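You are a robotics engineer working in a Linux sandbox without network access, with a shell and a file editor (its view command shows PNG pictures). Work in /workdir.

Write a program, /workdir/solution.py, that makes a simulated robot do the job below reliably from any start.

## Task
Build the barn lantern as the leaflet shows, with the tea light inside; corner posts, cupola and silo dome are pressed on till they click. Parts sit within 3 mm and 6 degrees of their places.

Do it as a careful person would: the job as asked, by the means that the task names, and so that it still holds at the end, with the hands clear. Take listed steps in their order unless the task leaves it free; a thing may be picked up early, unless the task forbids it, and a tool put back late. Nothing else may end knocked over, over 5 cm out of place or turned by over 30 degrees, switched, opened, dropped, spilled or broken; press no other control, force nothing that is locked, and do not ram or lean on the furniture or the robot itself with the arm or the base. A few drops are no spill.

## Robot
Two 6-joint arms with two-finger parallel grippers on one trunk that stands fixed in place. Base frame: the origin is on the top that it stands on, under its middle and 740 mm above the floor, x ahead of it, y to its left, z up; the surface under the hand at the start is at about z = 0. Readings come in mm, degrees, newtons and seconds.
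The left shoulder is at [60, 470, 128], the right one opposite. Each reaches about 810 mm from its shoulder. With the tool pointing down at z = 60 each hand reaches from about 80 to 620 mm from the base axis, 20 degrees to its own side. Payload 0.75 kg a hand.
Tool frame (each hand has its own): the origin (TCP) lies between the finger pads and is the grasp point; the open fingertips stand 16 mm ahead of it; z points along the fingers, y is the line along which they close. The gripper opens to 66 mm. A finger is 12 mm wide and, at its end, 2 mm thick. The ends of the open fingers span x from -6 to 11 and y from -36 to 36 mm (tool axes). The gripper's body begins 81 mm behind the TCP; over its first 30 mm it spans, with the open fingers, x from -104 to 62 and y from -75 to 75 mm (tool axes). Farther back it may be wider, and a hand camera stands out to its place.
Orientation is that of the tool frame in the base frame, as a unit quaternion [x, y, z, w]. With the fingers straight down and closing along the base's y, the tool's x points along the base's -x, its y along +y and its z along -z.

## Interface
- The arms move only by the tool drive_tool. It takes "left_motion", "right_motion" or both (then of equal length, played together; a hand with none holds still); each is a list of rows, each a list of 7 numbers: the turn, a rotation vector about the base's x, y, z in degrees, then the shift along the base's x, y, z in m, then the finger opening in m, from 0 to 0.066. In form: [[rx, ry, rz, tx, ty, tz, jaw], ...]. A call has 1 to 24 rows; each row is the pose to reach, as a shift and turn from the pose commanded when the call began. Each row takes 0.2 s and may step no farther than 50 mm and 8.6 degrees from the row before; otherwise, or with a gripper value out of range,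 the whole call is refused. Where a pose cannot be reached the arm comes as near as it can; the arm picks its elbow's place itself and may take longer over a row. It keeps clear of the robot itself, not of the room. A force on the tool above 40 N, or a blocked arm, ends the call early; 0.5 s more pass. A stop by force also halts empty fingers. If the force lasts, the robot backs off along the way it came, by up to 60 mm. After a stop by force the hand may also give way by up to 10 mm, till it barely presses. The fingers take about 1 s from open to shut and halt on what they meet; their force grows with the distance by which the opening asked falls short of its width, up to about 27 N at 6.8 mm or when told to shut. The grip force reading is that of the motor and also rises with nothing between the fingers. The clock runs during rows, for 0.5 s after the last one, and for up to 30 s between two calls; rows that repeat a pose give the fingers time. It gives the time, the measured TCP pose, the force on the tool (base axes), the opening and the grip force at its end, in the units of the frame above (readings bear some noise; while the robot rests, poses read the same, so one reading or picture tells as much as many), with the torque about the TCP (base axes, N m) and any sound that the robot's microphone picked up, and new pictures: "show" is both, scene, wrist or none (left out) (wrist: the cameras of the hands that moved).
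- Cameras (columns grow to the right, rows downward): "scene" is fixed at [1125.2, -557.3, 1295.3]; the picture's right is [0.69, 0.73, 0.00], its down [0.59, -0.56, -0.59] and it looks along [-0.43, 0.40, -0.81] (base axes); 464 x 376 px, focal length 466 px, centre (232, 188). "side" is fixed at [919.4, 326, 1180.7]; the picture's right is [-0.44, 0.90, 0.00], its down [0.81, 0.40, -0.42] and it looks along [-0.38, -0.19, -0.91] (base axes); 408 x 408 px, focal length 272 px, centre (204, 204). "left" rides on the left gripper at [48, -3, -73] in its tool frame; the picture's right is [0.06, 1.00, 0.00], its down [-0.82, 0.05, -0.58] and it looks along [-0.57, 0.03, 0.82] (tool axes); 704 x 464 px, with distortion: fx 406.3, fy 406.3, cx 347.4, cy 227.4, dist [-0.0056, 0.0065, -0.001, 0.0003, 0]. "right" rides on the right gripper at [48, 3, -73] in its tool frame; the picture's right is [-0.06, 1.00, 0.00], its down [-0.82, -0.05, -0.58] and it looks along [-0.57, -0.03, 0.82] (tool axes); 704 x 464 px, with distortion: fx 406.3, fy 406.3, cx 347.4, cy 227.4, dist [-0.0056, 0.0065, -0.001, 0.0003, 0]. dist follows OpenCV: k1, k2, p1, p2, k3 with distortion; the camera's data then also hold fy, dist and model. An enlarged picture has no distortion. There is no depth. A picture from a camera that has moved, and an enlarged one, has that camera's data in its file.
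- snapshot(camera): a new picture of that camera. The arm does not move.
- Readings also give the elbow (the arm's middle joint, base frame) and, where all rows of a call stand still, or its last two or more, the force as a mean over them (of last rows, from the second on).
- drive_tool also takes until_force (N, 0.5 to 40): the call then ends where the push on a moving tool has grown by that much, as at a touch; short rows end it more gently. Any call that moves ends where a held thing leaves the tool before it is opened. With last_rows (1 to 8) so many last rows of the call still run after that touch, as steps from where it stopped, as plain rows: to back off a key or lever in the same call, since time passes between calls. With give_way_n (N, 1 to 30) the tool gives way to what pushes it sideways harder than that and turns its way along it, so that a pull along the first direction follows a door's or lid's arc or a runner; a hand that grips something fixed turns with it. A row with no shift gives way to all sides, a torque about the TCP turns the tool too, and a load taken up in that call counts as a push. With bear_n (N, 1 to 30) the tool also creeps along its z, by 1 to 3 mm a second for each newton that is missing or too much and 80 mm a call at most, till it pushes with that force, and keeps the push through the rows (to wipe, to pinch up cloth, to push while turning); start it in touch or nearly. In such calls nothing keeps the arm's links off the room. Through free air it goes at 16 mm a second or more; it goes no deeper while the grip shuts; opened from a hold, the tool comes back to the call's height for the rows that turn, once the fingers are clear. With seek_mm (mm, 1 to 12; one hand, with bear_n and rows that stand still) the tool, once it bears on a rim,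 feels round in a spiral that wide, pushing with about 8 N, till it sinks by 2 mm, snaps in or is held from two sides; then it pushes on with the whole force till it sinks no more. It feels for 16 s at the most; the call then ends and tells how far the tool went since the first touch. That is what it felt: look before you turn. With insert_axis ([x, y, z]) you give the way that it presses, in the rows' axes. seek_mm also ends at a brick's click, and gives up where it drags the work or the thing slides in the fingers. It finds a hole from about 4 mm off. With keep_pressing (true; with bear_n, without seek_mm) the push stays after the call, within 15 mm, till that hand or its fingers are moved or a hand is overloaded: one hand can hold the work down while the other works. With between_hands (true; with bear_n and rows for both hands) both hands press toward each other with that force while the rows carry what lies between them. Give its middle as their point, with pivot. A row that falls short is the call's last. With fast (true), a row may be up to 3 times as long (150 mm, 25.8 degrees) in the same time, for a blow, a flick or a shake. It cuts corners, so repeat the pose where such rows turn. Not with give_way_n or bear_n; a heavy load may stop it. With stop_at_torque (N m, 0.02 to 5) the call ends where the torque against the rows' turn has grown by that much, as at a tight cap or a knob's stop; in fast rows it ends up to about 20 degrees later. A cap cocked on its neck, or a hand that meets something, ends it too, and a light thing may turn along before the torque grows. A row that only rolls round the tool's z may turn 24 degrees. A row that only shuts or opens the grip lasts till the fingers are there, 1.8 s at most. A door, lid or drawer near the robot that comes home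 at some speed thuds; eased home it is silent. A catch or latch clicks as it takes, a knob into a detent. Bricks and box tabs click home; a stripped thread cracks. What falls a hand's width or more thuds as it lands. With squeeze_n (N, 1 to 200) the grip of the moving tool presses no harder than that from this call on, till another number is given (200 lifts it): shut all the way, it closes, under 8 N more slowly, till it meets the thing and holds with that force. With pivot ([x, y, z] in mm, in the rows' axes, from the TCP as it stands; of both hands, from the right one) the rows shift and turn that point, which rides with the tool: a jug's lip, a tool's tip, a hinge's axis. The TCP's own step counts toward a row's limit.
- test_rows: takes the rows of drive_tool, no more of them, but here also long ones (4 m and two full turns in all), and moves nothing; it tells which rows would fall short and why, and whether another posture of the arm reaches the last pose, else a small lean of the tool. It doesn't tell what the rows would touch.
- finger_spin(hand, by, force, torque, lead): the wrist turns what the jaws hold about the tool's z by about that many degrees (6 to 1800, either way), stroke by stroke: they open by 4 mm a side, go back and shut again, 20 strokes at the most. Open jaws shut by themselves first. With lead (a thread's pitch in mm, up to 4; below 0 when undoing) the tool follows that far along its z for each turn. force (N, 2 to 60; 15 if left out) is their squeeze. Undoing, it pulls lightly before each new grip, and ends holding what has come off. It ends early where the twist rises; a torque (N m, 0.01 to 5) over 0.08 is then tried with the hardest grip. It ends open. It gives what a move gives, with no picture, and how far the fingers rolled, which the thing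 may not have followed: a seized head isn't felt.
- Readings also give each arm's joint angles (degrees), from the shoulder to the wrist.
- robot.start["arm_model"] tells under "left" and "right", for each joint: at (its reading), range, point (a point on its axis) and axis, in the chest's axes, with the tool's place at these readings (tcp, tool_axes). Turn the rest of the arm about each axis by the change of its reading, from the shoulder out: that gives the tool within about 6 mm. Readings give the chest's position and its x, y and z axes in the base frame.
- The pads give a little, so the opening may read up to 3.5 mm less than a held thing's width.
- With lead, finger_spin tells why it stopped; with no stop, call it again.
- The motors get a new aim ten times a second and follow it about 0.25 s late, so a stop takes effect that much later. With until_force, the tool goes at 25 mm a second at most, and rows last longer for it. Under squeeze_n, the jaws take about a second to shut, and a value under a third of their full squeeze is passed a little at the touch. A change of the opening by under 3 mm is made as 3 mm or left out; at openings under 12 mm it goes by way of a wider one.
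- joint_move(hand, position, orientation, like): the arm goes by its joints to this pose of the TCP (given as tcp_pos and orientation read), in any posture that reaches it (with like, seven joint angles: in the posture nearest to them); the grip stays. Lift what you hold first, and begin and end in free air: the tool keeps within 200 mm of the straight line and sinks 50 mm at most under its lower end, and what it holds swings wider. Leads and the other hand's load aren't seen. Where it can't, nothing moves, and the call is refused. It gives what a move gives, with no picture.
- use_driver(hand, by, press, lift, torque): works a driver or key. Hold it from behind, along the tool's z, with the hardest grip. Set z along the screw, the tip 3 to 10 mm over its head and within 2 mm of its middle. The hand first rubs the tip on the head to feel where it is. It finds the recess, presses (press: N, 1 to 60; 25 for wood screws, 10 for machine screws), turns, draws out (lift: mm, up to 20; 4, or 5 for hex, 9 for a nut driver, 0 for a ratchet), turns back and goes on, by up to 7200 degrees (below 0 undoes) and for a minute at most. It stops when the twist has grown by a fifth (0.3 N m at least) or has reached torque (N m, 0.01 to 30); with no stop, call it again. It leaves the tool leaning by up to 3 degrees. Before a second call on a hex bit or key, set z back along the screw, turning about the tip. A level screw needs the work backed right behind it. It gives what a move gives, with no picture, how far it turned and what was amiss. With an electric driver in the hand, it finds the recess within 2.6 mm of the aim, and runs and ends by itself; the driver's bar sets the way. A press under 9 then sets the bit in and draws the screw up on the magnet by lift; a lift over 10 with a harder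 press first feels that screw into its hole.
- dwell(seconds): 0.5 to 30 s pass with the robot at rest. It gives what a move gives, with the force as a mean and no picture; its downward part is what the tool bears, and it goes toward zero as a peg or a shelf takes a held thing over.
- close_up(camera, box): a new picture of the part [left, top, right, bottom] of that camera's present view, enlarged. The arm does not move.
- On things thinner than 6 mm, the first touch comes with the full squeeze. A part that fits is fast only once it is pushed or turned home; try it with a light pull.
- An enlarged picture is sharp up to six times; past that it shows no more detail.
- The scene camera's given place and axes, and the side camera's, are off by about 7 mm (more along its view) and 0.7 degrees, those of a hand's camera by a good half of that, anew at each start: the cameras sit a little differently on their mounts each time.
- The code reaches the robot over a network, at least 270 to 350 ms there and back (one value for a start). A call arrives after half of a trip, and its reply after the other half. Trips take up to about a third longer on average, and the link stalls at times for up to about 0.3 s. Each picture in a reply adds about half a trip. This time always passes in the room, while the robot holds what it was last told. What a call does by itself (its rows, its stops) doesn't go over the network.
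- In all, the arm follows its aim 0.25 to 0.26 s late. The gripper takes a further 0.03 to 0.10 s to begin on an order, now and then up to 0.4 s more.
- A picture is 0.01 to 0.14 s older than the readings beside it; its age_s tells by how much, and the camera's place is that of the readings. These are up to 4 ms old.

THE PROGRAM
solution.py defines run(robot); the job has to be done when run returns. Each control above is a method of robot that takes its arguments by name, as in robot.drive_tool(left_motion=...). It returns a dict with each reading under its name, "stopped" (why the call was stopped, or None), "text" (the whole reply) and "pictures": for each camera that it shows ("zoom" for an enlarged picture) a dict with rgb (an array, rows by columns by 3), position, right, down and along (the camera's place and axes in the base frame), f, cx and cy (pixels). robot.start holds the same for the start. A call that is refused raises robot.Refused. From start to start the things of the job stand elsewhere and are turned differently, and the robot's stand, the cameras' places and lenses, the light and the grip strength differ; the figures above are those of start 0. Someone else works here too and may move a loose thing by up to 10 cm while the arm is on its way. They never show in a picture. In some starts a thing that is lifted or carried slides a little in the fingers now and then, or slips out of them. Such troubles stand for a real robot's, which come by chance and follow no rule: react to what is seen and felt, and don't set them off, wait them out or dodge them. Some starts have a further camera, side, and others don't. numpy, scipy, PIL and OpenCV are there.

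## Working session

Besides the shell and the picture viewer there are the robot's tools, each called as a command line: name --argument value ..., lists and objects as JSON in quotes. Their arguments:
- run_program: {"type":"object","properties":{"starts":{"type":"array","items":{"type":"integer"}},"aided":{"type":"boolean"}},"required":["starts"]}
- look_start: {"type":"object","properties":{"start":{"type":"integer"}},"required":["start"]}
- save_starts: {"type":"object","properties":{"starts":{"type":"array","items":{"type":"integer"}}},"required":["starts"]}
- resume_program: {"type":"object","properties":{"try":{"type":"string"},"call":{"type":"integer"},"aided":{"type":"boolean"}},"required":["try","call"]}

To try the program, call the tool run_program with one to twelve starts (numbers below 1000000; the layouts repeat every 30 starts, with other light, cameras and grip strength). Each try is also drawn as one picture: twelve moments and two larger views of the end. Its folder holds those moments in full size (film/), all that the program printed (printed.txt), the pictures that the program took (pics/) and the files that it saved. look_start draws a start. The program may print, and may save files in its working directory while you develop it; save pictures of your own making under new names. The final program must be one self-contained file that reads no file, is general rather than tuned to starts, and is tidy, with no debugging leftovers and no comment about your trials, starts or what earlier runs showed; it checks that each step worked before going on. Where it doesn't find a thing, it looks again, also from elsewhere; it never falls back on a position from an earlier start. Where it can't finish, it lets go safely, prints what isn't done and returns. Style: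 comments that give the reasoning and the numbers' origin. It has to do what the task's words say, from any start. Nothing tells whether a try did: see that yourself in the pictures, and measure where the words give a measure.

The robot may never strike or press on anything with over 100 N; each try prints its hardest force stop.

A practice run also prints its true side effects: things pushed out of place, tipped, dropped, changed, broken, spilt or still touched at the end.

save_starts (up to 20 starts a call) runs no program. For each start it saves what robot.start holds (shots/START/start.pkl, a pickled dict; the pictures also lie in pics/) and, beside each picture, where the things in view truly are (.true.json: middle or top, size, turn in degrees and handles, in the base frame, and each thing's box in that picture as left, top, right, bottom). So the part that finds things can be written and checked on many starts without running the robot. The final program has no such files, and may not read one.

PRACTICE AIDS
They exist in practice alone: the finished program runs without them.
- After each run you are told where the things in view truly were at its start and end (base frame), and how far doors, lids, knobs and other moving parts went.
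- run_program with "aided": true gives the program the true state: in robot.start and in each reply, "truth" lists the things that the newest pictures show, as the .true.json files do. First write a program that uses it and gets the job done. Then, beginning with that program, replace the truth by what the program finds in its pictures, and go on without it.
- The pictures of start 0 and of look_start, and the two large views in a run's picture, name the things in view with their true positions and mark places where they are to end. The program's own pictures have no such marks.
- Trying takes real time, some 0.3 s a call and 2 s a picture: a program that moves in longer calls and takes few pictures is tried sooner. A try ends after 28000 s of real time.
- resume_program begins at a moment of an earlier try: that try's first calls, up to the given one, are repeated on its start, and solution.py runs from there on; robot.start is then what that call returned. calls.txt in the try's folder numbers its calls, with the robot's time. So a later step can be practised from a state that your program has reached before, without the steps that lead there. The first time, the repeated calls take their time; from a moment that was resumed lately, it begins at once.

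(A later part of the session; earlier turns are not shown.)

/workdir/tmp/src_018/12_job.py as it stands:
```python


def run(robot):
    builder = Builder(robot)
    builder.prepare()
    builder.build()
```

```bash
cd /workdir && cat src/10_plan.py
```

```text
# ----------------------------------------------------------------------------
# Planning. Pointing straight down, a hand barely reaches the middle of the table, so it pinches
# a part at a slant that suits both the place where it lies and its seat.
# ----------------------------------------------------------------------------

APPROACH = 45.0   # the fingers come from so far back along their own line
HOVER = 14.0      # a part arrives so far above the mouth of its seat
LIFT = 22.0       # enough to draw a part out of its holder, or to swing the base over a tray's edge
AWKWARD = 3.0     # the cost of a slant of 43 degrees at both ends; worth looking for another way
HOPELESS = 9.0

# The part goes to seat.world @ spin, which for the finished lantern is the same as seat.world.
Plan = collections.namedtuple("Plan", "cost hand part seat grasp spin")


def effort(hand, T, lift):
    """The cost of working at these tool poses, drawing back from them and lifting from them."""
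    tilt = np.degrees(np.arccos(np.clip(-T[..., 2, 2], -1, 1)))
    lean = np.degrees(np.arcsin(np.clip(T[..., 2, 1], -1, 1)))
    strain = hand.strain(np.array([T, shift(0, 0, lift) @ T, T @ shift(0, 0, -APPROACH)])).max(0)
    return (tilt / 35) ** 2 + (lean / 20) ** 2 + strain


def crowding(gap):
    """The cost of passing things so closely. Poses are good to about 2 mm, and the shapes have 1 to spare."""
    return np.inf if gap < -1 else (max(12 - gap, 0) / 8) ** 2 + max(2 - gap, 0)


def crowding_at(hand, part, at, grasp, lift):
    """The cost of how closely the open hand comes to things at a part with pose at, behind and above it."""
    T, flats = at @ grasp.tool, [body for body in hand.bench.flats() if body is not part]
    # The fingertips have to come close to the part and to what it stands on, whose height is known well.
    least = 2 + 4 * separation(gripper(Frame(T), grasp.opening), [Frame(at, None, part.shape), *flats], 3)
    for P in T, T @ shift(0, 0, -APPROACH), T @ shift(0, 0, -APPROACH / 2), shift(0, 0, lift) @ T:
        if crowding(least) < HOPELESS:
            least = min(least, hand.clearance(hand.solve(P)[0], grasp.opening, [part, hand.other, *flats], 12))
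    return crowding(least)


def best_grasp(hand, part, start, seat):
    """The cheapest way for this hand to take the part at pose start and to put it into the seat."""
    kind = part.kind
    ends = (start, LIFT), (seat.world, seat.entry + HOVER)
    costs = np.array([effort(hand, at @ kind.tools, lift) for at, lift in ends])
    checked = set()
    while True:  # clearances take long to work out, so only the favourites are checked
        sums = costs.min(2).sum(0) + kind.costs
        row = sums.argmin()
        take, put = costs[:, row].argmin(1)
        doubts = {(0, row, take), (1, row, put)} - checked
        if not doubts or sums[row] >= HOPELESS:
            return Plan(min(sums[row], HOPELESS), hand, part, seat, kind.grasp(row, take), kind.spins[put - take])
        for end, _, way in doubts:
            costs[end, row, way] += crowding_at(hand, part, ends[end][0], kind.grasp(row, way), ends[end][1])
        checked |= doubts


def cheapest(plans):
    return min(plans, key=lambda plan: plan.cost)


def best_plan(bench, part, start, seat):
    return cheapest(best_grasp(hand, part, start, seat) for hand in bench.hands)


def next_plan(bench, seats):
    """Shares out the parts among one step's empty seats, and returns the plan to do first."""
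    parts = [part for part in bench.loose() if part.known and part.name in [seat.name for seat in seats]]
    plans = [[part.name == seat.name and best_plan(bench, part, part.world, seat) for seat in seats] for part in parts]
    pairs = linear_sum_assignment([[plan.cost ** 2 if plan else 1e4 for plan in row] for row in plans])
    chosen = [plans[i][j] for i, j in zip(*pairs)]
    chosen = [plan for plan in chosen if plan.cost < AWKWARD] or [cheapest(chosen)]

    def hindered(plan):
        bench.expected = [seat for seat in seats if seat is not plan.seat]
        cost, bench.expected = best_grasp(plan.hand, plan.part, plan.part.world, plan.seat).cost, []
        return cost

    return max(chosen, key=hindered)  # first the one that the others would be most in the way of


def best_press(bench, part):
    """The hand and its pose on the part that suit best to press it home with the fingertips."""
    height, gap = part.kind.clicks
    # Slanted fingertips, 10 mm wide, touch with their lower corner.
    tools = np.array([spin @ flat(0, 0, height, 45) @ turn("y", 180 - slant) @ shift(-PAD[0] - 4 * np.sign(slant), 0, -16)
                      for spin in part.kind.spins for slant in steps(40, 5)])
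    ways = []
    for hand in bench.hands:
        costs = effort(hand, part.world @ tools, LIFT)
        ways += [(costs[i] + crowding(hand.clearance(hand.solve(part.world @ tools[i])[0], gap, [part, hand.other])),
                  hand, Grasp(tools[i], 0, gap)) for i in np.argsort(costs)[:40] if costs[i] < HOPELESS]
    cost, *best = min(ways, key=lambda way: way[0], default=[HOPELESS])
    if cost >= HOPELESS:
        raise Setback(f"no hand can press the {part.name} on")
    return best


def sweep(points, poses, things):
    """For each pose, how near the points of a body in that pose come to the things."""
    least, middle = np.full(len(poses), 30.0), points.mean(0)
    radius = np.linalg.norm(points - middle, axis=1).max()
    for thing in things:
        T = inv(thing.world) @ poses
        near = thing.shape.distance(T[:, :3, :3] @ middle + T[:, :3, 3]) < radius + least
        P = points @ np.swapaxes(T[near, :3, :3], 1, 2) + T[near, None, :3, 3]
        gaps = thing.shape.distance(P.reshape(-1, 3)).reshape(P.shape[:2]).min(1) - thing.grow
        least[near] = np.minimum(least[near], gaps)
    return least


def passes_leaflet(hand, T):
    """For many tool poses at once, whether the forearm and the hand keep clear of the leaflet."""
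    leaflet, link = hand.bench.leaflet, hand.link
    azimuth, lean = np.radians(hand.solve(T)[0] + hand.offsets + (0, link.crook, 0, 0, 0, 0)).T[:2]
    elbow = link.shoulder + link.upper * np.c_[np.cos(azimuth) * np.sin(lean), np.sin(azimuth) * np.sin(lean), np.cos(lean)]
    forearm = np.linspace(elbow, T[:, :3, 3] - link.hand * T[:, :3, 2], 12).reshape(-1, 3)
    gaps = leaflet.shape.distance(apply(inv(leaflet.world), forearm)).reshape(12, -1).T - np.repeat([52, 36, 36, 38], 3)
    return (gaps.min(1) > 15) & (sweep(PALM.corners, T, [leaflet, hand.bench.table]) > 6)


def one_end(hand, part, at, lift):
    """For every other way of holding the part, what it costs with the part at this pose."""
    kind = part.kind
    costs, best = effort(hand, at @ kind.tools, lift), np.full(len(kind.tools), HOPELESS)
    for row in np.flatnonzero(kind.slants % 10 == 0):
        for way in np.argsort(costs[row]):
            if costs[row, way] < min(best[row] - 0.3, 5):
                best[row] = min(best[row], costs[row, way] + crowding_at(hand, part, at, kind.grasp(row, way), lift))
    return np.tile((best + kind.costs)[:, None], kind.ways)


def other_end(hand, kind, known, poses, lift):
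    """Roughly the cost of a whole move whose other end is at each of many poses."""
    best = np.full(len(poses), HOPELESS)
    for row, way in sorted(zip(*np.nonzero(known < HOPELESS)), key=known.__getitem__):
        if way % (kind.ways // 12 + 1) == 0:
            worth = np.flatnonzero(known[row, way] < best - 0.2)
            T = poses[worth] @ kind.tools[row, way]
            cost = known[row, way] + effort(hand, T, lift)
            good = cost < best[worth]
            good[good] = passes_leaflet(hand, T[good])
            best[worth[good]] = cost[good]
    return best


def detour(bench, part, seat):
    """A plan to set the part down on a free spot, from where a better grip takes it to its seat."""
    kind, others = part.kind, [thing for thing in bench.things() if thing is not part]
    # What lies between the trays, the leaflet and the arms' feet is surely table.
    table = np.vstack([apply(t.world, t.shape.corners) for t in (bench.leaflet, *bench.trays.values())]
                      + [hand.link.shoulder for hand in bench.hands])
    rim = ConvexHull(table[:, :2]).equations
    spots = lattice(np.arange(180, 720, 25), steps(550, 25), [0])
    spots = spots[(spots[:, :2] @ rim[:, :2].T + rim[:, 2]).max(1) < -kind.shape.radius]
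    spots[:, 2] = bench.ground(spots)
    disc = np.vstack([np.c_[circle(r), np.full(40, 7)] for r in np.arange(kind.shape.radius + 15, 0, -8)])
    spots = np.array([pose(spot) for spot in spots])
    spots = spots[sweep(disc, spots, others) > 5]
    spots = [S for S in spots if np.ptp(bench.ground(apply(S, 0.8 * disc))) == 0]
    turns = [resting(kind.shape, turn("z", yaw) @ R) for R in kind.rests[1 - kind.stands:3] for yaw in range(0, 360, 30)]
    poses = np.array([S @ R for S in spots for R in turns]).reshape(-1, 4, 4)
    legs = [np.minimum(*[other_end(hand, kind, one_end(hand, part, at, lift), poses, LIFT) for hand in bench.hands])
            for at, lift in ((part.world, LIFT), (seat.world, seat.entry + HOVER))]
    plans, rough = [], np.hypot(*legs)
    while len(plans) < 12 and rough.min(initial=HOPELESS) < min([HOPELESS] + [plan.cost - 0.5 for plan in plans]):
        spot = Seat(part.name, None, poses[rough.argmin()], entry=LIFT - HOVER)
        there, on = best_plan(bench, part, part.world, spot), best_plan(bench, part, spot.world, seat)
        plans.append(there._replace(cost=np.hypot(there.cost, on.cost)))
        rough[np.linalg.norm((poses - spot.world)[:, :2, 3], axis=1) < 45] = np.inf
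    return plans


# ----------------------------------------------------------------------------
# Where the base should stand: both arms have to reach it, and a wall or the fence
# can only be pinched at a slant within its own plane, so its turn matters too.
# ----------------------------------------------------------------------------

GRID = (np.arange(300, 700, 20), np.arange(-300, 301, 10), np.arange(0, 360, 15))  # x, y, yaw


def outlook(bench, stances):
    """The squared cost of each step that is left, with the base at each stance."""
    def cost(part, seat):
        kind, best = part.kind, []
        for hand in bench.hands:
            # What can stand on the table can make a detour, and is then taken at any moderate slant.
            known = np.minimum(taking[part, hand], 2 + (kind.slants[:, None] / 30) ** 2 if kind.stands else HOPELESS)
            for row, way in zip(*np.nonzero(known < AWKWARD + 2)) if kind.ways < Kind.ROUND else ():
                grasp = kind.grasp(row, way)
                known[row, way] += crowding(separation(gripper(Frame(seat.world @ grasp.tool), grasp.opening), built, 12))
            best.append(other_end(hand, kind, known, stances @ inv(bench.base.world) @ seat.world, seat.entry + HOVER))
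        return np.minimum(*best) ** 2

    costs, taking = [], {}
    for k, step in enumerate(bench.steps):
        built, shares = sum(bench.steps[:k], []), []
        for name in sorted({seat.name for seat in step if not seat.part}):
            seats = [seat for seat in step if seat.name == name and not seat.part]
            parts = [part for part in bench.loose(name) if part.known]
            taking.update({(p, hand): one_end(hand, p, p.world, LIFT) for p in parts for hand in bench.hands})
            table = [[cost(part, seat) for seat in seats] for part in parts]
            shares += [np.min([sum(row[j] for row, j in zip(table, order))
                               for order in itertools.permutations(range(len(seats)))], axis=0)] if parts else []
        costs += [sum(shares)] if shares else []
        for part, _ in taking:  # by the next step these have left their places
            part.known = False
    for part, _ in taking:
        part.known = True
    return np.array(costs)


def base_moves(bench):
    """The moves that bring the base to its best stance: for each the hand, the grasp and the base's path."""
    base, cells = bench.base, lattice(*GRID)
    here = np.r_[base.world[:2, 3], yaw_of(base.world) % 360]
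    start = np.abs(cells - here).sum(1).argmin()
    stances = np.array([flat(x, y, 0, yaw) for x, y, yaw in cells + here - cells[start]])
    others = [thing for thing in bench.things() if thing not in bench.lantern()]
    sole = np.vstack([lattice(steps(98, 7), [-68, 68], [4]), lattice([-98, 98], steps(68, 6.8), [4]),
                      lattice(steps(75, 25), steps(50, 25), [4])])
    clear = lambda height, things, margin: sweep(sole + height * UP, stances, things) > margin
    parts = [thing for thing in others if thing in bench.parts]
    lies = (clear(0, others, 4) & clear(0, parts, 16) & clear(12, parts, 16)) | (np.arange(len(cells)) == start)
    # While it is empty it may be lifted over the trays' edges; later it is only slid.
    swings = clear(LIFT - 4, others, 8) & clear(LIFT, parts, 16) if len(bench.lantern()) == 1 else lies
    free = np.flatnonzero(lies | swings)
    stances, lies, start, n = stances[free], lies[free], np.searchsorted(free, start), len(free)
    spots = np.c_[cells[free, :2] / (20, 10), 3.83 * np.cos(np.radians(cells[free, 2:] - (0, 90)))]
    a, b = cKDTree(spots).query_pairs(1.8, output_type="ndarray").T  # on this scale each step of the grid is 1

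    # A graph with one layer for the base lying free, and one for each way of holding it.
    holds, edges = [None], []
    for hand, row in itertools.product(bench.hands, np.flatnonzero(np.isin(base.kind.slants, steps(45, 15)))):
        grasp = base.kind.grasp(row, 0)
        if separation(gripper(Frame(base.world @ grasp.tool), grasp.opening), bench.lantern()[1:]) > 8:
            T = stances @ grasp.tool
            cost, q = effort(hand, T, LIFT), hand.solve(T)[0]
            good = cost < AWKWARD
            good[good] = passes_leaflet(hand, T[good]) & (sweep(PALM.cloud[::6], T[good], others) > 15)
            joined = good[a] & good[b] & (np.abs(q[a] - q[b]).max(1) < 40)
            layer, at = n * len(holds), np.flatnonzero(good & lies)
            edges += [(at, layer + at, 0.4 + 0.15 * cost[at]),
                      (layer + a[joined], layer + b[joined], 0.01 * np.linalg.norm(spots[a] - spots[b], axis=1)[joined])]
            holds.append((hand, grasp))
    if not edges:
        return []
    i, j, weights = map(np.concatenate, zip(*edges))
    bother, before = dijkstra(csr_matrix((weights, (i, j)), (n * len(holds),) * 2), False, start, True)
    near = np.flatnonzero(np.isfinite(bother[:n]))
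    costs = outlook(bench, stances[near])
    # A stance serves for all steps, or up to some step; from there on the best one that it can be slid to.
    slides = lies[a] & lies[b]
    island = connected_components(csr_matrix((slides[slides], (a[slides], b[slides])), (n, n)), False)[1][near]
    rest = np.cumsum(costs[::-1], axis=0)[::-1]
    best = np.array([rest[:, island == k].min(1, initial=np.inf) for k in range(island.max() + 1)])[island].T
    saved = (rest - best - AWKWARD ** 2)[1:].max(0, initial=0)
    nodes = [near[(bother[near] + rest[0] - saved).argmin()]]
    while nodes[0] != start:
        nodes.insert(0, before[nodes[0]])
    runs = [(holds[layer], np.array(list(run)) % n) for layer, run in itertools.groupby(nodes, lambda node: node // n)]
    return [(*hold, shift(0, 0, 0 if lies[run].all() else LIFT) @ stances[run]) for hold, run in runs if hold]
```

```bash
cd /workdir && cat src/11_build.py src/12_job.py; cat dev/hook.py; cat dev/stock.py
```

```text
# ----------------------------------------------------------------------------
# Building: one hand carries a part, and the other one watches it from the side
# ----------------------------------------------------------------------------

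class Builder:
    def __init__(self, robot):
        self.bench = Bench(robot)
        self.eyes = Eyes(robot, self.bench)
        self.troubles = Setback, robot.Refused

    def approach(self, hand, part, grasp, short=0.0):
        """Brings the fingers to a pose on the part, or so many mm short of it. Returns the tool's pose for it."""
        hand.other.park()
        hand.fingers(grasp.opening)
        hand.travel(hand.solve(part.world @ grasp.tool @ shift(0, 0, -APPROACH))[0])
        views = self.eyes.look_at(hand, [part])
        if refuted(fit(views, [part], cameras_of(views), self.bench.things(), (3, 1.2, 0.6)), part):
            part.chain()[-1].doubted = True
            raise Setback(f"the {part.name} is no longer where it was")
        if self.eyes.watch(views[:1]):
            raise Setback(f"something near the {part.name} has been moved")
        # That look also tells how far this hand is off in this very posture.
        T = hand.tool @ inv(views[0].camera.parent.world) @ part.world @ grasp.tool
        for back, within in (20, 1.5), (short, 0.8):
            hand.straight(T @ shift(0, 0, -back), 4)
            if not hand.settle(T @ shift(0, 0, -back), within=within):
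                raise Setback(f"something keeps the fingers from the {part.name}")
        return T

    def pick(self, hand, part, grasp):
        self.approach(hand, part, grasp)
        hand.fingers(0)
        if not max(0.78 * grasp.width - 3, 1.5) < hand.gap < grasp.width + 2:
            gap, part.doubted = hand.gap, True
            self.let_go(hand, grasp.opening)
            raise Setback(f"the fingers have shut to {gap:.0f} mm, which isn't the {part.name}")
        hand.load, part.parent, part.local = part, hand.frame, inv(grasp.tool)

    def let_go(self, hand, opening):
        hand.straight(shift(0, 0, -1) @ hand.tool)  # it stays down but ends its push, or it would jump
        if hand.load:
            hand.drop_load()
        hand.fingers(opening)
        hand.straight(hand.tool @ shift(0, 0, -APPROACH), 5)

    def tool_for(self, plan, height):
        return shift(0, 0, height) @ plan.seat.world @ plan.spin @ inv(plan.part.local)

    def gauge_held(self, plan, views):
        """Measures a held part against its seat. It may have slid or swivelled between the fingers."""
        part, pinch = plan.part, plan.hand.frame.world @ pose(PAD)
        guesses = [shift(0, 0, -slide) @ pinch @ turn("y", swivel) @ inv(pinch) @ part.world
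                   for swivel in (0, 10, -10, 20, -20) for slide in (0, 5, -5, 10)]
        return self.eyes.gauge(views, part, plan.seat, guesses[1:])

    def line_up(self, plan):
        """Holds the part above its seat, and measures it there from three sides."""
        hand, part, seat = plan.hand, plan.part, plan.seat
        for _ in range(3):
            hand.straight(self.tool_for(plan, seat.entry + HOVER), 5)
            before = apply(part.world, part.shape.corners)
            views = self.eyes.close_looks(hand.other, [part, seat]) or [self.eyes.overview(part.middle, 100)]
            if not self.gauge_held(plan, views + self.eyes.look_at(hand, [part, seat])):
                raise Setback(f"the {part.name} is not to be seen in the fingers")
            if np.abs(apply(part.world, part.shape.corners) - before).max() < 7:
                break

    def insert(self, plan):
        """Tries the mouth of the seat lightly until the part goes in, and leads it down. Tells whether it is in."""
        hand, part, seat = plan.hand, plan.part, plan.seat
        glance = lambda: self.gauge_held(plan, self.eyes.look_at(hand.other, [part, seat]))
        self.bench.clicked = False
        for attempt in range(8):
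            hand.straight(self.tool_for(plan, seat.entry + 4), 3)
            if attempt % 2 == 0:
                glance()
            foot, home = part.local[:3, 3], self.tool_for(plan, 0)
            hand.settle(shift(0, 0, seat.entry + 3) @ home, foot, 0.7)
            if hand.sink(home, foot, (0, 0, 1, 2, 2), seat.entry - 4) < seat.entry - 3.5:
                hand.sink(home, foot, (0, 1) if not seat.parent else (1, 3) if part.kind.clicks else (1, 3, 5, 7))
                glance()
                return self.bench.clicked or part.middle[2] - seat.middle[2] < 3
        return False

    def place(self, plan):
        hand, part, seat = plan.hand, plan.part, plan.seat
        hand.travel(hand.solve(self.tool_for(plan, seat.entry + HOVER))[0])
        for _ in range(3):
            self.line_up(plan)
            if self.insert(plan):
                break
        else:
            raise Setback(f"the {part.name} doesn't go into its seat")
        if seat.parent and part.kind.clicks:  # from about 20 N on, it would slide through the fingers
            hand.sink(self.tool_for(plan, 0), part.local[:3, 3], (6, 9, 12, 15), -1.5)
        self.let_go(hand, plan.grasp.opening)
        if seat.parent:
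            seat.clicked = self.bench.clicked and bool(part.kind.clicks)
            self.confirm(hand, part, seat)

    def confirm(self, hand, part, seat, glance=True):
        """Makes sure that a part sits in its seat; where a glance leaves doubt, by looks from elsewhere."""
        eyes = self.eyes
        seated = lambda views: eyes.gauge(views, part, seat, [seat.world]) and seat.holds(part)
        if not (seat.clicked or (glance and seated(eyes.look_at(hand.other, [seat]) + eyes.look_at(hand, [seat])))
                or seated(eyes.inspect(hand, [seat])) or seated(eyes.inspect(hand.other, [seat]))):
            raise Setback(f"the {part.name} doesn't sit in its place")
        seat.fill(part)

    def press_home(self, seat):
        """Presses a seated part with the fingertips, ever harder, till it clicks."""
        hand, grasp = best_press(self.bench, seat.part)
        T = self.approach(hand, seat.part, grasp, short=3)
        self.bench.clicked = False
        seat.presses += 1
        with contextlib.suppress(Setback):  # the robot's own stop at 40 N ends the hardest press
            hand.sink(T, PAD, [0, *range(2, 33 if seat.presses == 1 else 42, 3)], -6)
        self.let_go(hand, grasp.opening)
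        seat.clicked, part = self.bench.clicked, seat.part
        seat.clear()
        self.confirm(hand, part, seat)
        # A click may go unheard. Before it, a part stands 1.2 to 1.5 mm proud.
        seat.clicked |= (seat.local - seat.home)[2, 3] < 0.5

    def carry_out(self, plan):
        """Takes a part to its seat. If that fails twice, the part is put back where it was."""
        hand, part = plan.hand, plan.part
        back = plan._replace(seat=Seat(part.name, None, part.world, entry=12), spin=np.eye(4))
        on_base = self.bench.ground(part.middle[None])[0] == YARD
        self.pick(hand, part, plan.grasp)
        raised = shift(0, 0, max(LIFT, on_base * (part.kind.entry + HOVER))) @ hand.tool
        for attempt, aim in enumerate((plan, plan, back)):
            try:
                if attempt:
                    self.bench.park()
                    self.eyes.check_base(hand.other)
                else:
                    hand.straight(raised, 4)
                return self.place(aim)
            except self.troubles as trouble:
                if not hand.load or aim is back:
                    raise
                print(f"Setback: {trouble}.")

    def set_down(self, hand):
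        """Lowers what a hand still holds until it rests on something, and lets go."""
        part, self.bench.clicked = hand.load, False
        with contextlib.suppress(*self.troubles):
            hand.sink(shift(0, 0, -apply(part.world, part.shape.cloud)[:, 2].min()) @ hand.tool, PAD, (0, 1, 2))
        part.doubted = True
        self.let_go(hand, hand.gap + 16)

    def move_base(self):
        """Shifts and turns the base to where the hands reach the seats that are left."""
        base = self.bench.base
        for hand, grasp, path in base_moves(self.bench):
            self.eyes.check_base(hand)
            self.pick(hand, base, grasp)
            lift = path[0, 2, 3]
            hand.straight(shift(0, 0, lift) @ hand.tool, 4)
            marks = [hand.q] + [hand.solve(T @ inv(base.local))[0] for T in path[1:]]
            hand.follow([q for a, b in zip(marks, marks[1:]) for q in np.linspace(a, b, 5)[1:]])
            hand.straight(shift(0, 0, -lift) @ path[-1] @ inv(base.local), 4)
            self.let_go(hand, grasp.opening)
            self.eyes.check_base(hand)

    def look_round(self, seats):
        """Brings the picture of the bench up to date, after a setback or in case somebody has moved a thing."""
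        bench, eyes = self.bench, self.eyes
        for hand in bench.hands:
            if hand.load:
                self.set_down(hand)
        if bench.base.doubted:
            eyes.check_base(bench.free_hand(bench.base.middle))
        eyes.watch([eyes.overview(tray.middle - (30, 0, 0), 220) for tray in bench.trays.values()])
        for part in bench.loose():
            if part.doubted or (not part.known and part.name in [seat.name for seat in seats]):
                eyes.seek(part)

    def fill_one(self, seats):
        """Does the next piece of work on one of these seats."""
        bench = self.bench
        for seat in seats:
            if seat.part:
                return self.press_home(seat)
            for part in bench.loose(seat.name):
                if part.known and seat.holds(part):  # it has fallen into place
                    return self.confirm(bench.free_hand(seat.middle), part, seat, glance=False)
        plan = next_plan(bench, seats)
        if plan.part.name in ("tea light", "silo") or (plan.cost > AWKWARD and not plan.part.kind.stands):
            self.move_base()
            plan = next_plan(bench, seats)
        for _ in range(3):
            if not self.eyes.check_part(plan.hand, plan.part):
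                raise Setback(f"the {plan.part.name} is no longer where it was")
            plan = best_plan(bench, plan.part, plan.part.world, plan.seat)
            ways = detour(bench, plan.part, plan.seat) if plan.cost > AWKWARD else []
            if not ways or cheapest(ways).cost > plan.cost - 0.7:
                break
            self.carry_out(cheapest(ways))
        if plan.cost >= HOPELESS:
            raise Setback(f"no hand can take the {plan.part.name} to its seat")
        self.carry_out(plan)

    def prepare(self):
        for hand in self.bench.hands:
            hand.straight(shift(0, 0, max(330 - hand.tool[2, 3], 10)) @ hand.tool, 30)
        self.eyes.take_stock()

    def build(self):
        """Works through the leaflet, and gives up where eight tries in a row bring no seat nearer."""
        tries = collections.Counter()
        while seats := self.bench.next_seats():
            tries[tuple(seats)] += 1
            if tries[tuple(seats)] > 8:
                raise Setback(f"the {seats[0].name} can't be fitted")
            try:
                self.look_round(seats)
                self.fill_one(seats)
            except self.troubles as trouble:
                print(f"Setback: {trouble}.")
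                with contextlib.suppress(*self.troubles):
                    if not any(hand.load for hand in self.bench.hands):
                        self.bench.park()

    def review(self):
        """The vane turns at a touch and the fence only stands in its slot, so these are looked at once more."""
        for seat in self.bench.seats:
            if seat.name in ("vane", "fence"):
                part = seat.part
                seat.clear()
                with contextlib.suppress(*self.troubles):  # its seat then stays open for another round
                    self.confirm(self.bench.free_hand(seat.middle), part, seat, glance=False)

    def finish(self):
        """Lets go, takes the hands clear and tells what is not done."""
        for hand in self.bench.hands:
            with contextlib.suppress(*self.troubles):
                if hand.load:
                    self.set_down(hand)
                hand.park()
        for seat in self.bench.seats:
            if not seat.part:
                print(f"Not done: a {seat.name} is not in its place.")
            elif seat.kind.clicks and not seat.clicked:
                print(f"Not done: a {seat.name} is in its place but hasn't clicked.")


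def run(robot):
    builder = Builder(robot)
    try:
        builder.prepare()
        builder.build()
        builder.review()
        builder.build()
    except builder.troubles as trouble:
        print(f"Giving up: {trouble}.")
    finally:
        builder.finish()


# ======== dev hooks ========
import pickle,time,traceback,sys,base64,zlib,os
np.set_printoptions(precision=2,suppress=True,linewidth=200)
NAMES={'barn yard base':'base','barn rear wall':'rear wall','led tea light':'tea light','barn silo':'silo','barn door wall':'door wall','barn cupola':'cupola','picket fence':'fence','fish weather vane':'vane','barn side wall':'side wall','silo dome':'dome','barn corner post':'post','barn roof':'roof'}
RESUME=None; STOP_AFTER=None; LINES=[]
def note(*a):
    LINES.append('%4d %6.1f '%(len(R.log)-1+R.n0,R.log[-1].get('clock') or R.clock)+' '.join('%.2f'%x if isinstance(x,float) else str(x) for x in a))
class Rec:
    def __init__(s,r): s.r=r; s.start=r.start; s.Refused=r.Refused; s.log=[]; s.tag=None; s.truth=[]; s.n0=0; s.clock=0; s.states={}; s.add('start',r.start,{})
    def add(s,what,r,k):
        d={a:b for a,b in r.items() if a!='pictures'}; d['pics']={c:{a:b for a,b in p.items() if a!='rgb'} for c,p in (r.get('pictures') or {}).items()}
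        d.update(what=what,n=len(s.log),args=k,tag=s.tag,cam=k.get('camera'),wall=time.time(),cpu=time.process_time()); s.log.append(d)
        s.clock=r.get('clock') or s.clock
        if r.get('truth') and d['pics']: s.truth=r['truth']+[t for t in s.truth if t['name'] not in [u['name'] for u in r['truth']]]
        if len(s.log)>1:
            if r.get('stopped'): note('STOP',r['stopped'])
            for l in r.get('text','').split('\n'):
                if any(w in l.lower() for w in ('sound','click','thud','crack','heard','short')): note('TEXT',l[:200])
        return r
    def __getattr__(s,n): return lambda **k: s.add(n,getattr(s.r,n)(**k),k)
    def save(s): pickle.dump(s.log,open('log.pkl','wb')); pickle.dump(s.states,open('states.pkl','wb')); open('notes.txt','w').write('\n'.join(LINES)+'\n')
def terr(p):
    c=[t for t in R.truth if NAMES.get(t['name'])==p.name]
    if not c: return '-'
    t=min(c,key=lambda t:np.linalg.norm(p.middle-t['centre']))
    return 'err %s tilt %.0f/%s'%((p.middle-t['centre']).round(1),angle_between(p.world[:3,2],UP),t.get('tilt'))
def overlay(name,views,seen,bodies):
    ims=[]
    for v in views:
        im=np.zeros((464,704,3),'u1'); im[:v.size[1],:v.size[0]]=v.rgb[:464,:704,::-1]
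        for b in seen:
            for u in v.outline(b,bodies,6,2000)[1]: cv2.circle(im,tuple(int(round(a*16)) for a in u),12,(0,255,255) if b is seen[0] else (255,255,0),-1,cv2.LINE_AA,4)
        ims.append(im)
    if ims: cv2.imwrite('ov_%04d_%s.jpg'%(len(R.log)-1+R.n0,name.replace(' ','')),np.hstack(ims))
def wrap_method(cls,name,before=None,after=None):
    f=getattr(cls,name)
    def g(s,*a,**k):
        c=before(s,*a,**k) if before else None
        r=f(s,*a,**k)
        if after: after(s,r,c,*a,**k)
        return r
    setattr(cls,name,g)
def rel(part,seat): return untwist(inv(seat.world)@seat.alike(part.world))
SH=[]
_agreement=agreement
def agreement(*a):
    SH.append(_agreement(*a)); return SH[-1]
def a_gauge(s,r,c,views,part,seat=None,*a,**k):
    s.share,s.tries=max(SH),len(SH)
    P=part.parent.world@pose(PAD) if part.parent else pose(part.middle)
    note('  gauge',part.name,'' if r else 'FAILED','ag',float(s.share),'v%d'%len(views),'t%d'%s.tries,'chg',untwist(inv(P)@part.world@inv(c[0])@P).round(1),terr(part),*(('seat',rel(part,seat).round(1),'base',untwist(inv(c[1])@s.bench.base.world)[[0,1,5]].round(1)) if seat else ()))
    overlay(part.name,views[1::2],[part]+(s.bench.lantern() if seat else []),s.bench.things())
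wrap_method(Eyes,'gauge',lambda s,v,p,*a,**k:(p.world,s.bench.base.world,SH.clear()),a_gauge)
wrap_method(Eyes,'take_stock',None,lambda s,r,c:note('stock',*['%s:%s'%(p.name,terr(p) if p.known else 'UNKNOWN') for p in s.bench.parts if not p.known or p.kind.stands],*[(h.name,h.offsets.round(1).tolist()) for h in s.bench.hands]))
wrap_method(Eyes,'check_base',lambda s,*a:s.bench.base.world,lambda s,r,c,*a:note('  base at',s.bench.base.middle.round(),round(yaw_of(s.bench.base.world)),'chg',untwist(inv(c)@s.bench.base.world).round(1),terr(s.bench.base)))
wrap_method(Eyes,'locate',None,lambda s,r,c,p,*a:note('  locate',p.name,r,p.middle.round(),terr(p)))
wrap_method(Builder,'pick',lambda s,h,p,g:p.world,lambda s,r,c,h,p,g:note('  picked',p.name,'gap',h.gap,'off',untwist(inv(c@g.tool@pose(PAD))@h.tool@pose(PAD))[:3].round(1)))
def b_carry(s,p): note('CARRY',p.part.name,p.hand.name,'cost',float(p.cost),'slant',round(angle_between(p.grasp.tool[:3,2],-UP)),'from',p.part.middle.round(),'to',p.seat.middle.round(),'' if p.seat.parent else 'DETOUR')
def a_carry(s,r,c,p):
    if STOP_AFTER and STOP_AFTER(s,p): raise KeyboardInterrupt
wrap_method(Builder,'carry_out',b_carry,a_carry)
TRACE=None
def tr(s,push=0): TRACE.append('(%.1f %.1f %.1f%s)'%(*(apply(s.tool,TRACE[0][1])-apply(*TRACE[0])),' p%.0f'%push if push else ''))
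def b_lower(s,home,at,*a):
    global TRACE; TRACE=[(home,at)]; tr(s)
def a_lower(s,r,c,*a):
    global TRACE; T=TRACE[1:]; note('  sink','CLICK'*s.bench.clicked,*(T if len(T)<8 else T[:2]+['..%d..'%(len(T)-6)]+T[-4:]),'f%.0f'%s.force[2]); TRACE=None
def a_follow(s,r,c,path,push=0,**k):
    if TRACE: tr(s,push)
wrap_method(Hand,'sink',b_lower,a_lower); wrap_method(Arm,'follow',None,a_follow)
def state(B):
    b=B.bench; st=dict(R.start0); st['pictures']={c:{**{k:v for k,v in p.items() if k!='rgb'},'shape':np.shape(p['rgb'])} for c,p in st['pictures'].items()}; st.pop('truth',0)
    return dict(start=st,clock=R.clock,hands=[{k:getattr(h,k) for k in ('offsets','root','learnt','aim','aim_known','jaw','q','gap')}|{'m':h.mount.local} for h in b.hands],scene=B.eyes.scene.lens.camera.local,
        things=[(t.world,t.known) for t in (b.base,b.leaflet,*b.trays.values(),*b.parts)],seats=[(b.parts.index(x.part),x.clicked) if x.part else None for x in b.seats])
def restore(B,S):
    b=B.bench
    for h,d in zip(b.hands,S['hands']):
        for k,v in d.items(): setattr(h,k,v)
        h.mount.local=d['m']; h.frame.local=h.tool
    B.eyes.scene.lens.camera.local=S['scene']
    for t,(T,k) in zip((b.base,b.leaflet,*b.trays.values(),*b.parts),S['things']): t.put(T); t.known=k
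    for x,i in zip(b.seats,S['seats']):
        if i is not None: x.clicked=i[1]; x.fill(b.parts[i[0]])
def b_fill(s,seats,*a):
    R.states[len(R.log)-1+R.n0]=pickle.loads(pickle.dumps(state(s))); note('STEP',seats[0].name,len(seats)); R.save()
wrap_method(Builder,'look_round',b_fill)
wrap_method(Eyes,'calibrate',None,lambda s,r,c:note('CAL',r,MISS[0].round(1)))
MISS=[np.zeros(1)]
wrap_method(Eyes,'solve_arms',None,lambda s,r,c,*a:MISS.__setitem__(0,r))
wrap_method(Eyes,'seek',lambda s,p:note('SEEK',p.name))
wrap_method(Builder,'press_home',lambda s,x:note('PRESS',x.name))
wrap_method(Builder,'confirm',None,lambda s,r,c,h,p,x,**k:note('DONE',p.name,'clicked' if x.clicked else untwist(inv(x.home)@x.local).round(1)))
wrap_method(Builder,'finish',None,lambda s,r,c:_print('seats',sum(x.done for x in s.bench.seats),'setbacks',sum('Setback' in l for l in LINES)))
_print=print
def print(*a):
    note('PRINT',*a)
_run=run
def run(robot):
    global R
    R=Rec(robot)
    if RESUME:
        SS=pickle.loads(zlib.decompress(base64.b64decode(RESUME)))
        n0,S=min(SS,key=lambda x:abs(x[1]['clock']-robot.start['clock']))
        R.n0=n0; st=dict(S['start']); st['pictures']={c:dict(p,rgb=np.zeros(p['shape'],'u1')) for c,p in st['pictures'].items()}; R.start=st
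        Builder.prepare=lambda B:restore(B,S)
    R.start0=R.start
    try: _run(R)
    except KeyboardInterrupt: pass
    except Exception as e: note('EXC',*[f.name+':'+f.line[:50] for f in traceback.extract_tb(e.__traceback__)[-4:] if f.name!='g'],repr(e)); _print('EXC',repr(e))
    finally: R.save(); _print('cpu %.0f wall %.0f'%(time.process_time(),R.log[-1]['wall']-R.log[0]['wall']))
# offline take_stock on recorded runs
import sys,resource,tracemalloc
exec(open('/workdir/dev/views.py').read())
class Done(Exception): pass
def stop(*a): raise Done
Eyes.check_part=Eyes.seek=stop; loc=Eyes.locate
def g(s,p,*a):
    t0=time.process_time(); x=loc(s,p,*a); T=[np.array(t['centre']) for e in r.L[:r.i+1] for t in e.get('truth') or [] if NAMES.get(t['name'])==p.name]
    e=min(np.linalg.norm(p.middle-s.bench.base.middle+true_of(r,'base',5)['centre']-t) for t in T) if T else -1
    out.append('%s %.2f%s'%(p.name[:4],x,' BAD%.0f'%e if e>4 else '')); return x
Eyes.locate=g
if os.environ.get('MEM'):
    tracemalloc.start()
    def wrapm(cls,n):
        f=getattr(cls,n)
        def h(*a,**k):
            tracemalloc.reset_peak(); x=f(*a,**k); print(n,[v//10**6 for v in tracemalloc.get_traced_memory()],resource.getrusage(0).ru_maxrss//1000,end='; '); return x
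        setattr(cls,n,h)
    for n in 'find_fixtures','calibrate','survey','locate': wrapm(Eyes,n)
for run in sys.argv[1:]:
    out=[]; t=time.process_time(); r=Loose(run); B=Builder(r)
    try: B.prepare()
    except Done: pass
    except Exception as e: out.append(repr(e)[:60])
    print(run,'|'.join(out),'%.0fs %dMB'%(time.process_time()-t,resource.getrusage(0).ru_maxrss//1000),flush=True)
```

```bash
cd /workdir && ls runs | tail -30; ls runs/019_start9 | head -20; ls runs/019_start9/pics | head -80 | tr '\n' ' '; cat dev/replay.py dev/views.py; free -m
```

```text
011_start0
012_start0
013_start0
014_start16
015_start0
015_start1
015_start2
016_start0
016_start1
016_start2
017_start0
017_start2
018_start0
018_start1
018_start2
018_start3
018_start5
018_start7
019_start1
019_start10
019_start11
019_start12
019_start13
019_start2
019_start3
019_start4
019_start6
019_start7
019_start8
019_start9
calls.txt
film
film.png
log.pkl
notes.txt
ov_0154_dome.jpg
ov_0197_tealight.jpg
ov_0219_tealight.jpg
ov_0222_tealight.jpg
ov_0237_tealight.jpg
ov_0244_tealight.jpg
ov_0254_post.jpg
ov_0275_post.jpg
ov_0278_post.jpg
ov_0289_post.jpg
ov_0306_post.jpg
ov_0326_post.jpg
ov_0329_post.jpg
ov_0342_post.jpg
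ov_0357_post.jpg
000_left.json 000_left.png 000_right.json 000_right.png 000_scene.json 000_scene.png 000_side.json 000_side.png 009_scene.json 009_scene.png 010_zoom.json 010_zoom.png 011_zoom.json 011_zoom.png 012_zoom.json 012_zoom.png 013_zoom.json 013_zoom.png 017_right.json 017_right.png 018_left.json 018_left.png 021_right.json 021_right.png 025_right.json 025_right.png 028_right.json 028_right.png 032_right.json 032_right.png 038_right.json 038_right.png 043_right.json 043_right.png 048_right.json 048_right.png 051_right.json 051_right.png 054_right.json 054_right.png 058_left.json 058_left.png 062_left.json 062_left.png 065_left.json 065_left.png 068_left.json 068_left.png 070_left.json 070_left.png 073_left.json 073_left.png 076_left.json 076_left.png 080_left.json 080_left.png 082_left.json 082_left.png 085_zoom.json 085_zoom.png 086_scene.json 086_scene.png 087_zoom.json 087_zoom.png 088_zoom.json 088_zoom.png 089_zoom.json 089_zoom.png 090_zoom.json 090_zoom.png 092_right.json 092_right.png 094_right.json 094_right.png 097_right.json 097_right.png 099_right.json 099_right.png 1015_left.json 1015_left.png exec(open('/workdir/dev/fake.py').read())
class Replay:
    class Refused(Exception): pass
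    def __init__(s,run):
        s.L=loadlog('/workdir/runs/'+run); s.i=0; s.start=s.get(0)
    def get(s,i):
        e=dict(s.L[i]); e['pictures']={c:dict(p,rgb=cv2.imread(p['file'])[...,::-1].copy()) for c,p in e['pics'].items() if 'file' in p}; return e
    def __getattr__(s,n):
        def f(**k):
            s.i+=1; e=s.get(s.i)
            assert e['what']==n,(s.i,e['what'],n)
            return e
        return f
class Loose(Replay):
    """serves the pictures in their order, whatever moves are asked for"""
    def __getattr__(s,n):
        def f(**k):
            j=next(j for j in range(s.i+1,len(s.L)) if s.L[j]['pics'])
            if 'camera' not in k: return s.get(max(i for i in range(j) if 'left_tcp_pos' in s.L[i]))
            assert s.L[j]['cam']==k['camera'],(j,s.L[j]['cam'],k); s.i=j; return s.get(j)
        return f
# B,r=at(run,call): bench as at the last STEP before the call; view(B,r,i): the View of log entry i
exec(open('/workdir/dev/replay.py').read())
_h=open('/workdir/dev/hook.py').read(); exec(_h[_h.index('def restore'):_h.index('def b_fill')])
def at(run,call=0):
    r=Replay(run); B=Builder(r); S=pickle.load(open(f'/workdir/runs/{run}/states.pkl','rb')); S=S[max([k for k in S if k<=call] or [min(S)])]
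    for d in S['hands']:
        if np.ndim(d['root'])==1: d['root']=pose(d['root'])
    restore(B,S); return B,r
def view(B,r,i):
    e=r.get(i); p=list(e['pictures'].values())[0]
    for h in B.bench.hands: h.read([x for x in r.L[:i] if h.name+'_tcp_pos' in x][-1])
    if e['cam']=='scene': return View(p,B.eyes.scene.lens.camera,B.bench.screens())
    h=[h for h in B.bench.hands if h.name==e['cam']][0]; h.camera.take=lambda *a:p; return h.look()[0]
def true_of(r,name,i=99999): return [t for e in r.L[:i] for t in (e.get('truth') or []) if name in t['name']][-1]
               total        used        free      shared  buff/cache   available
Mem:            3984         324        3373          13         518        3660
Swap:              0           0           0
```

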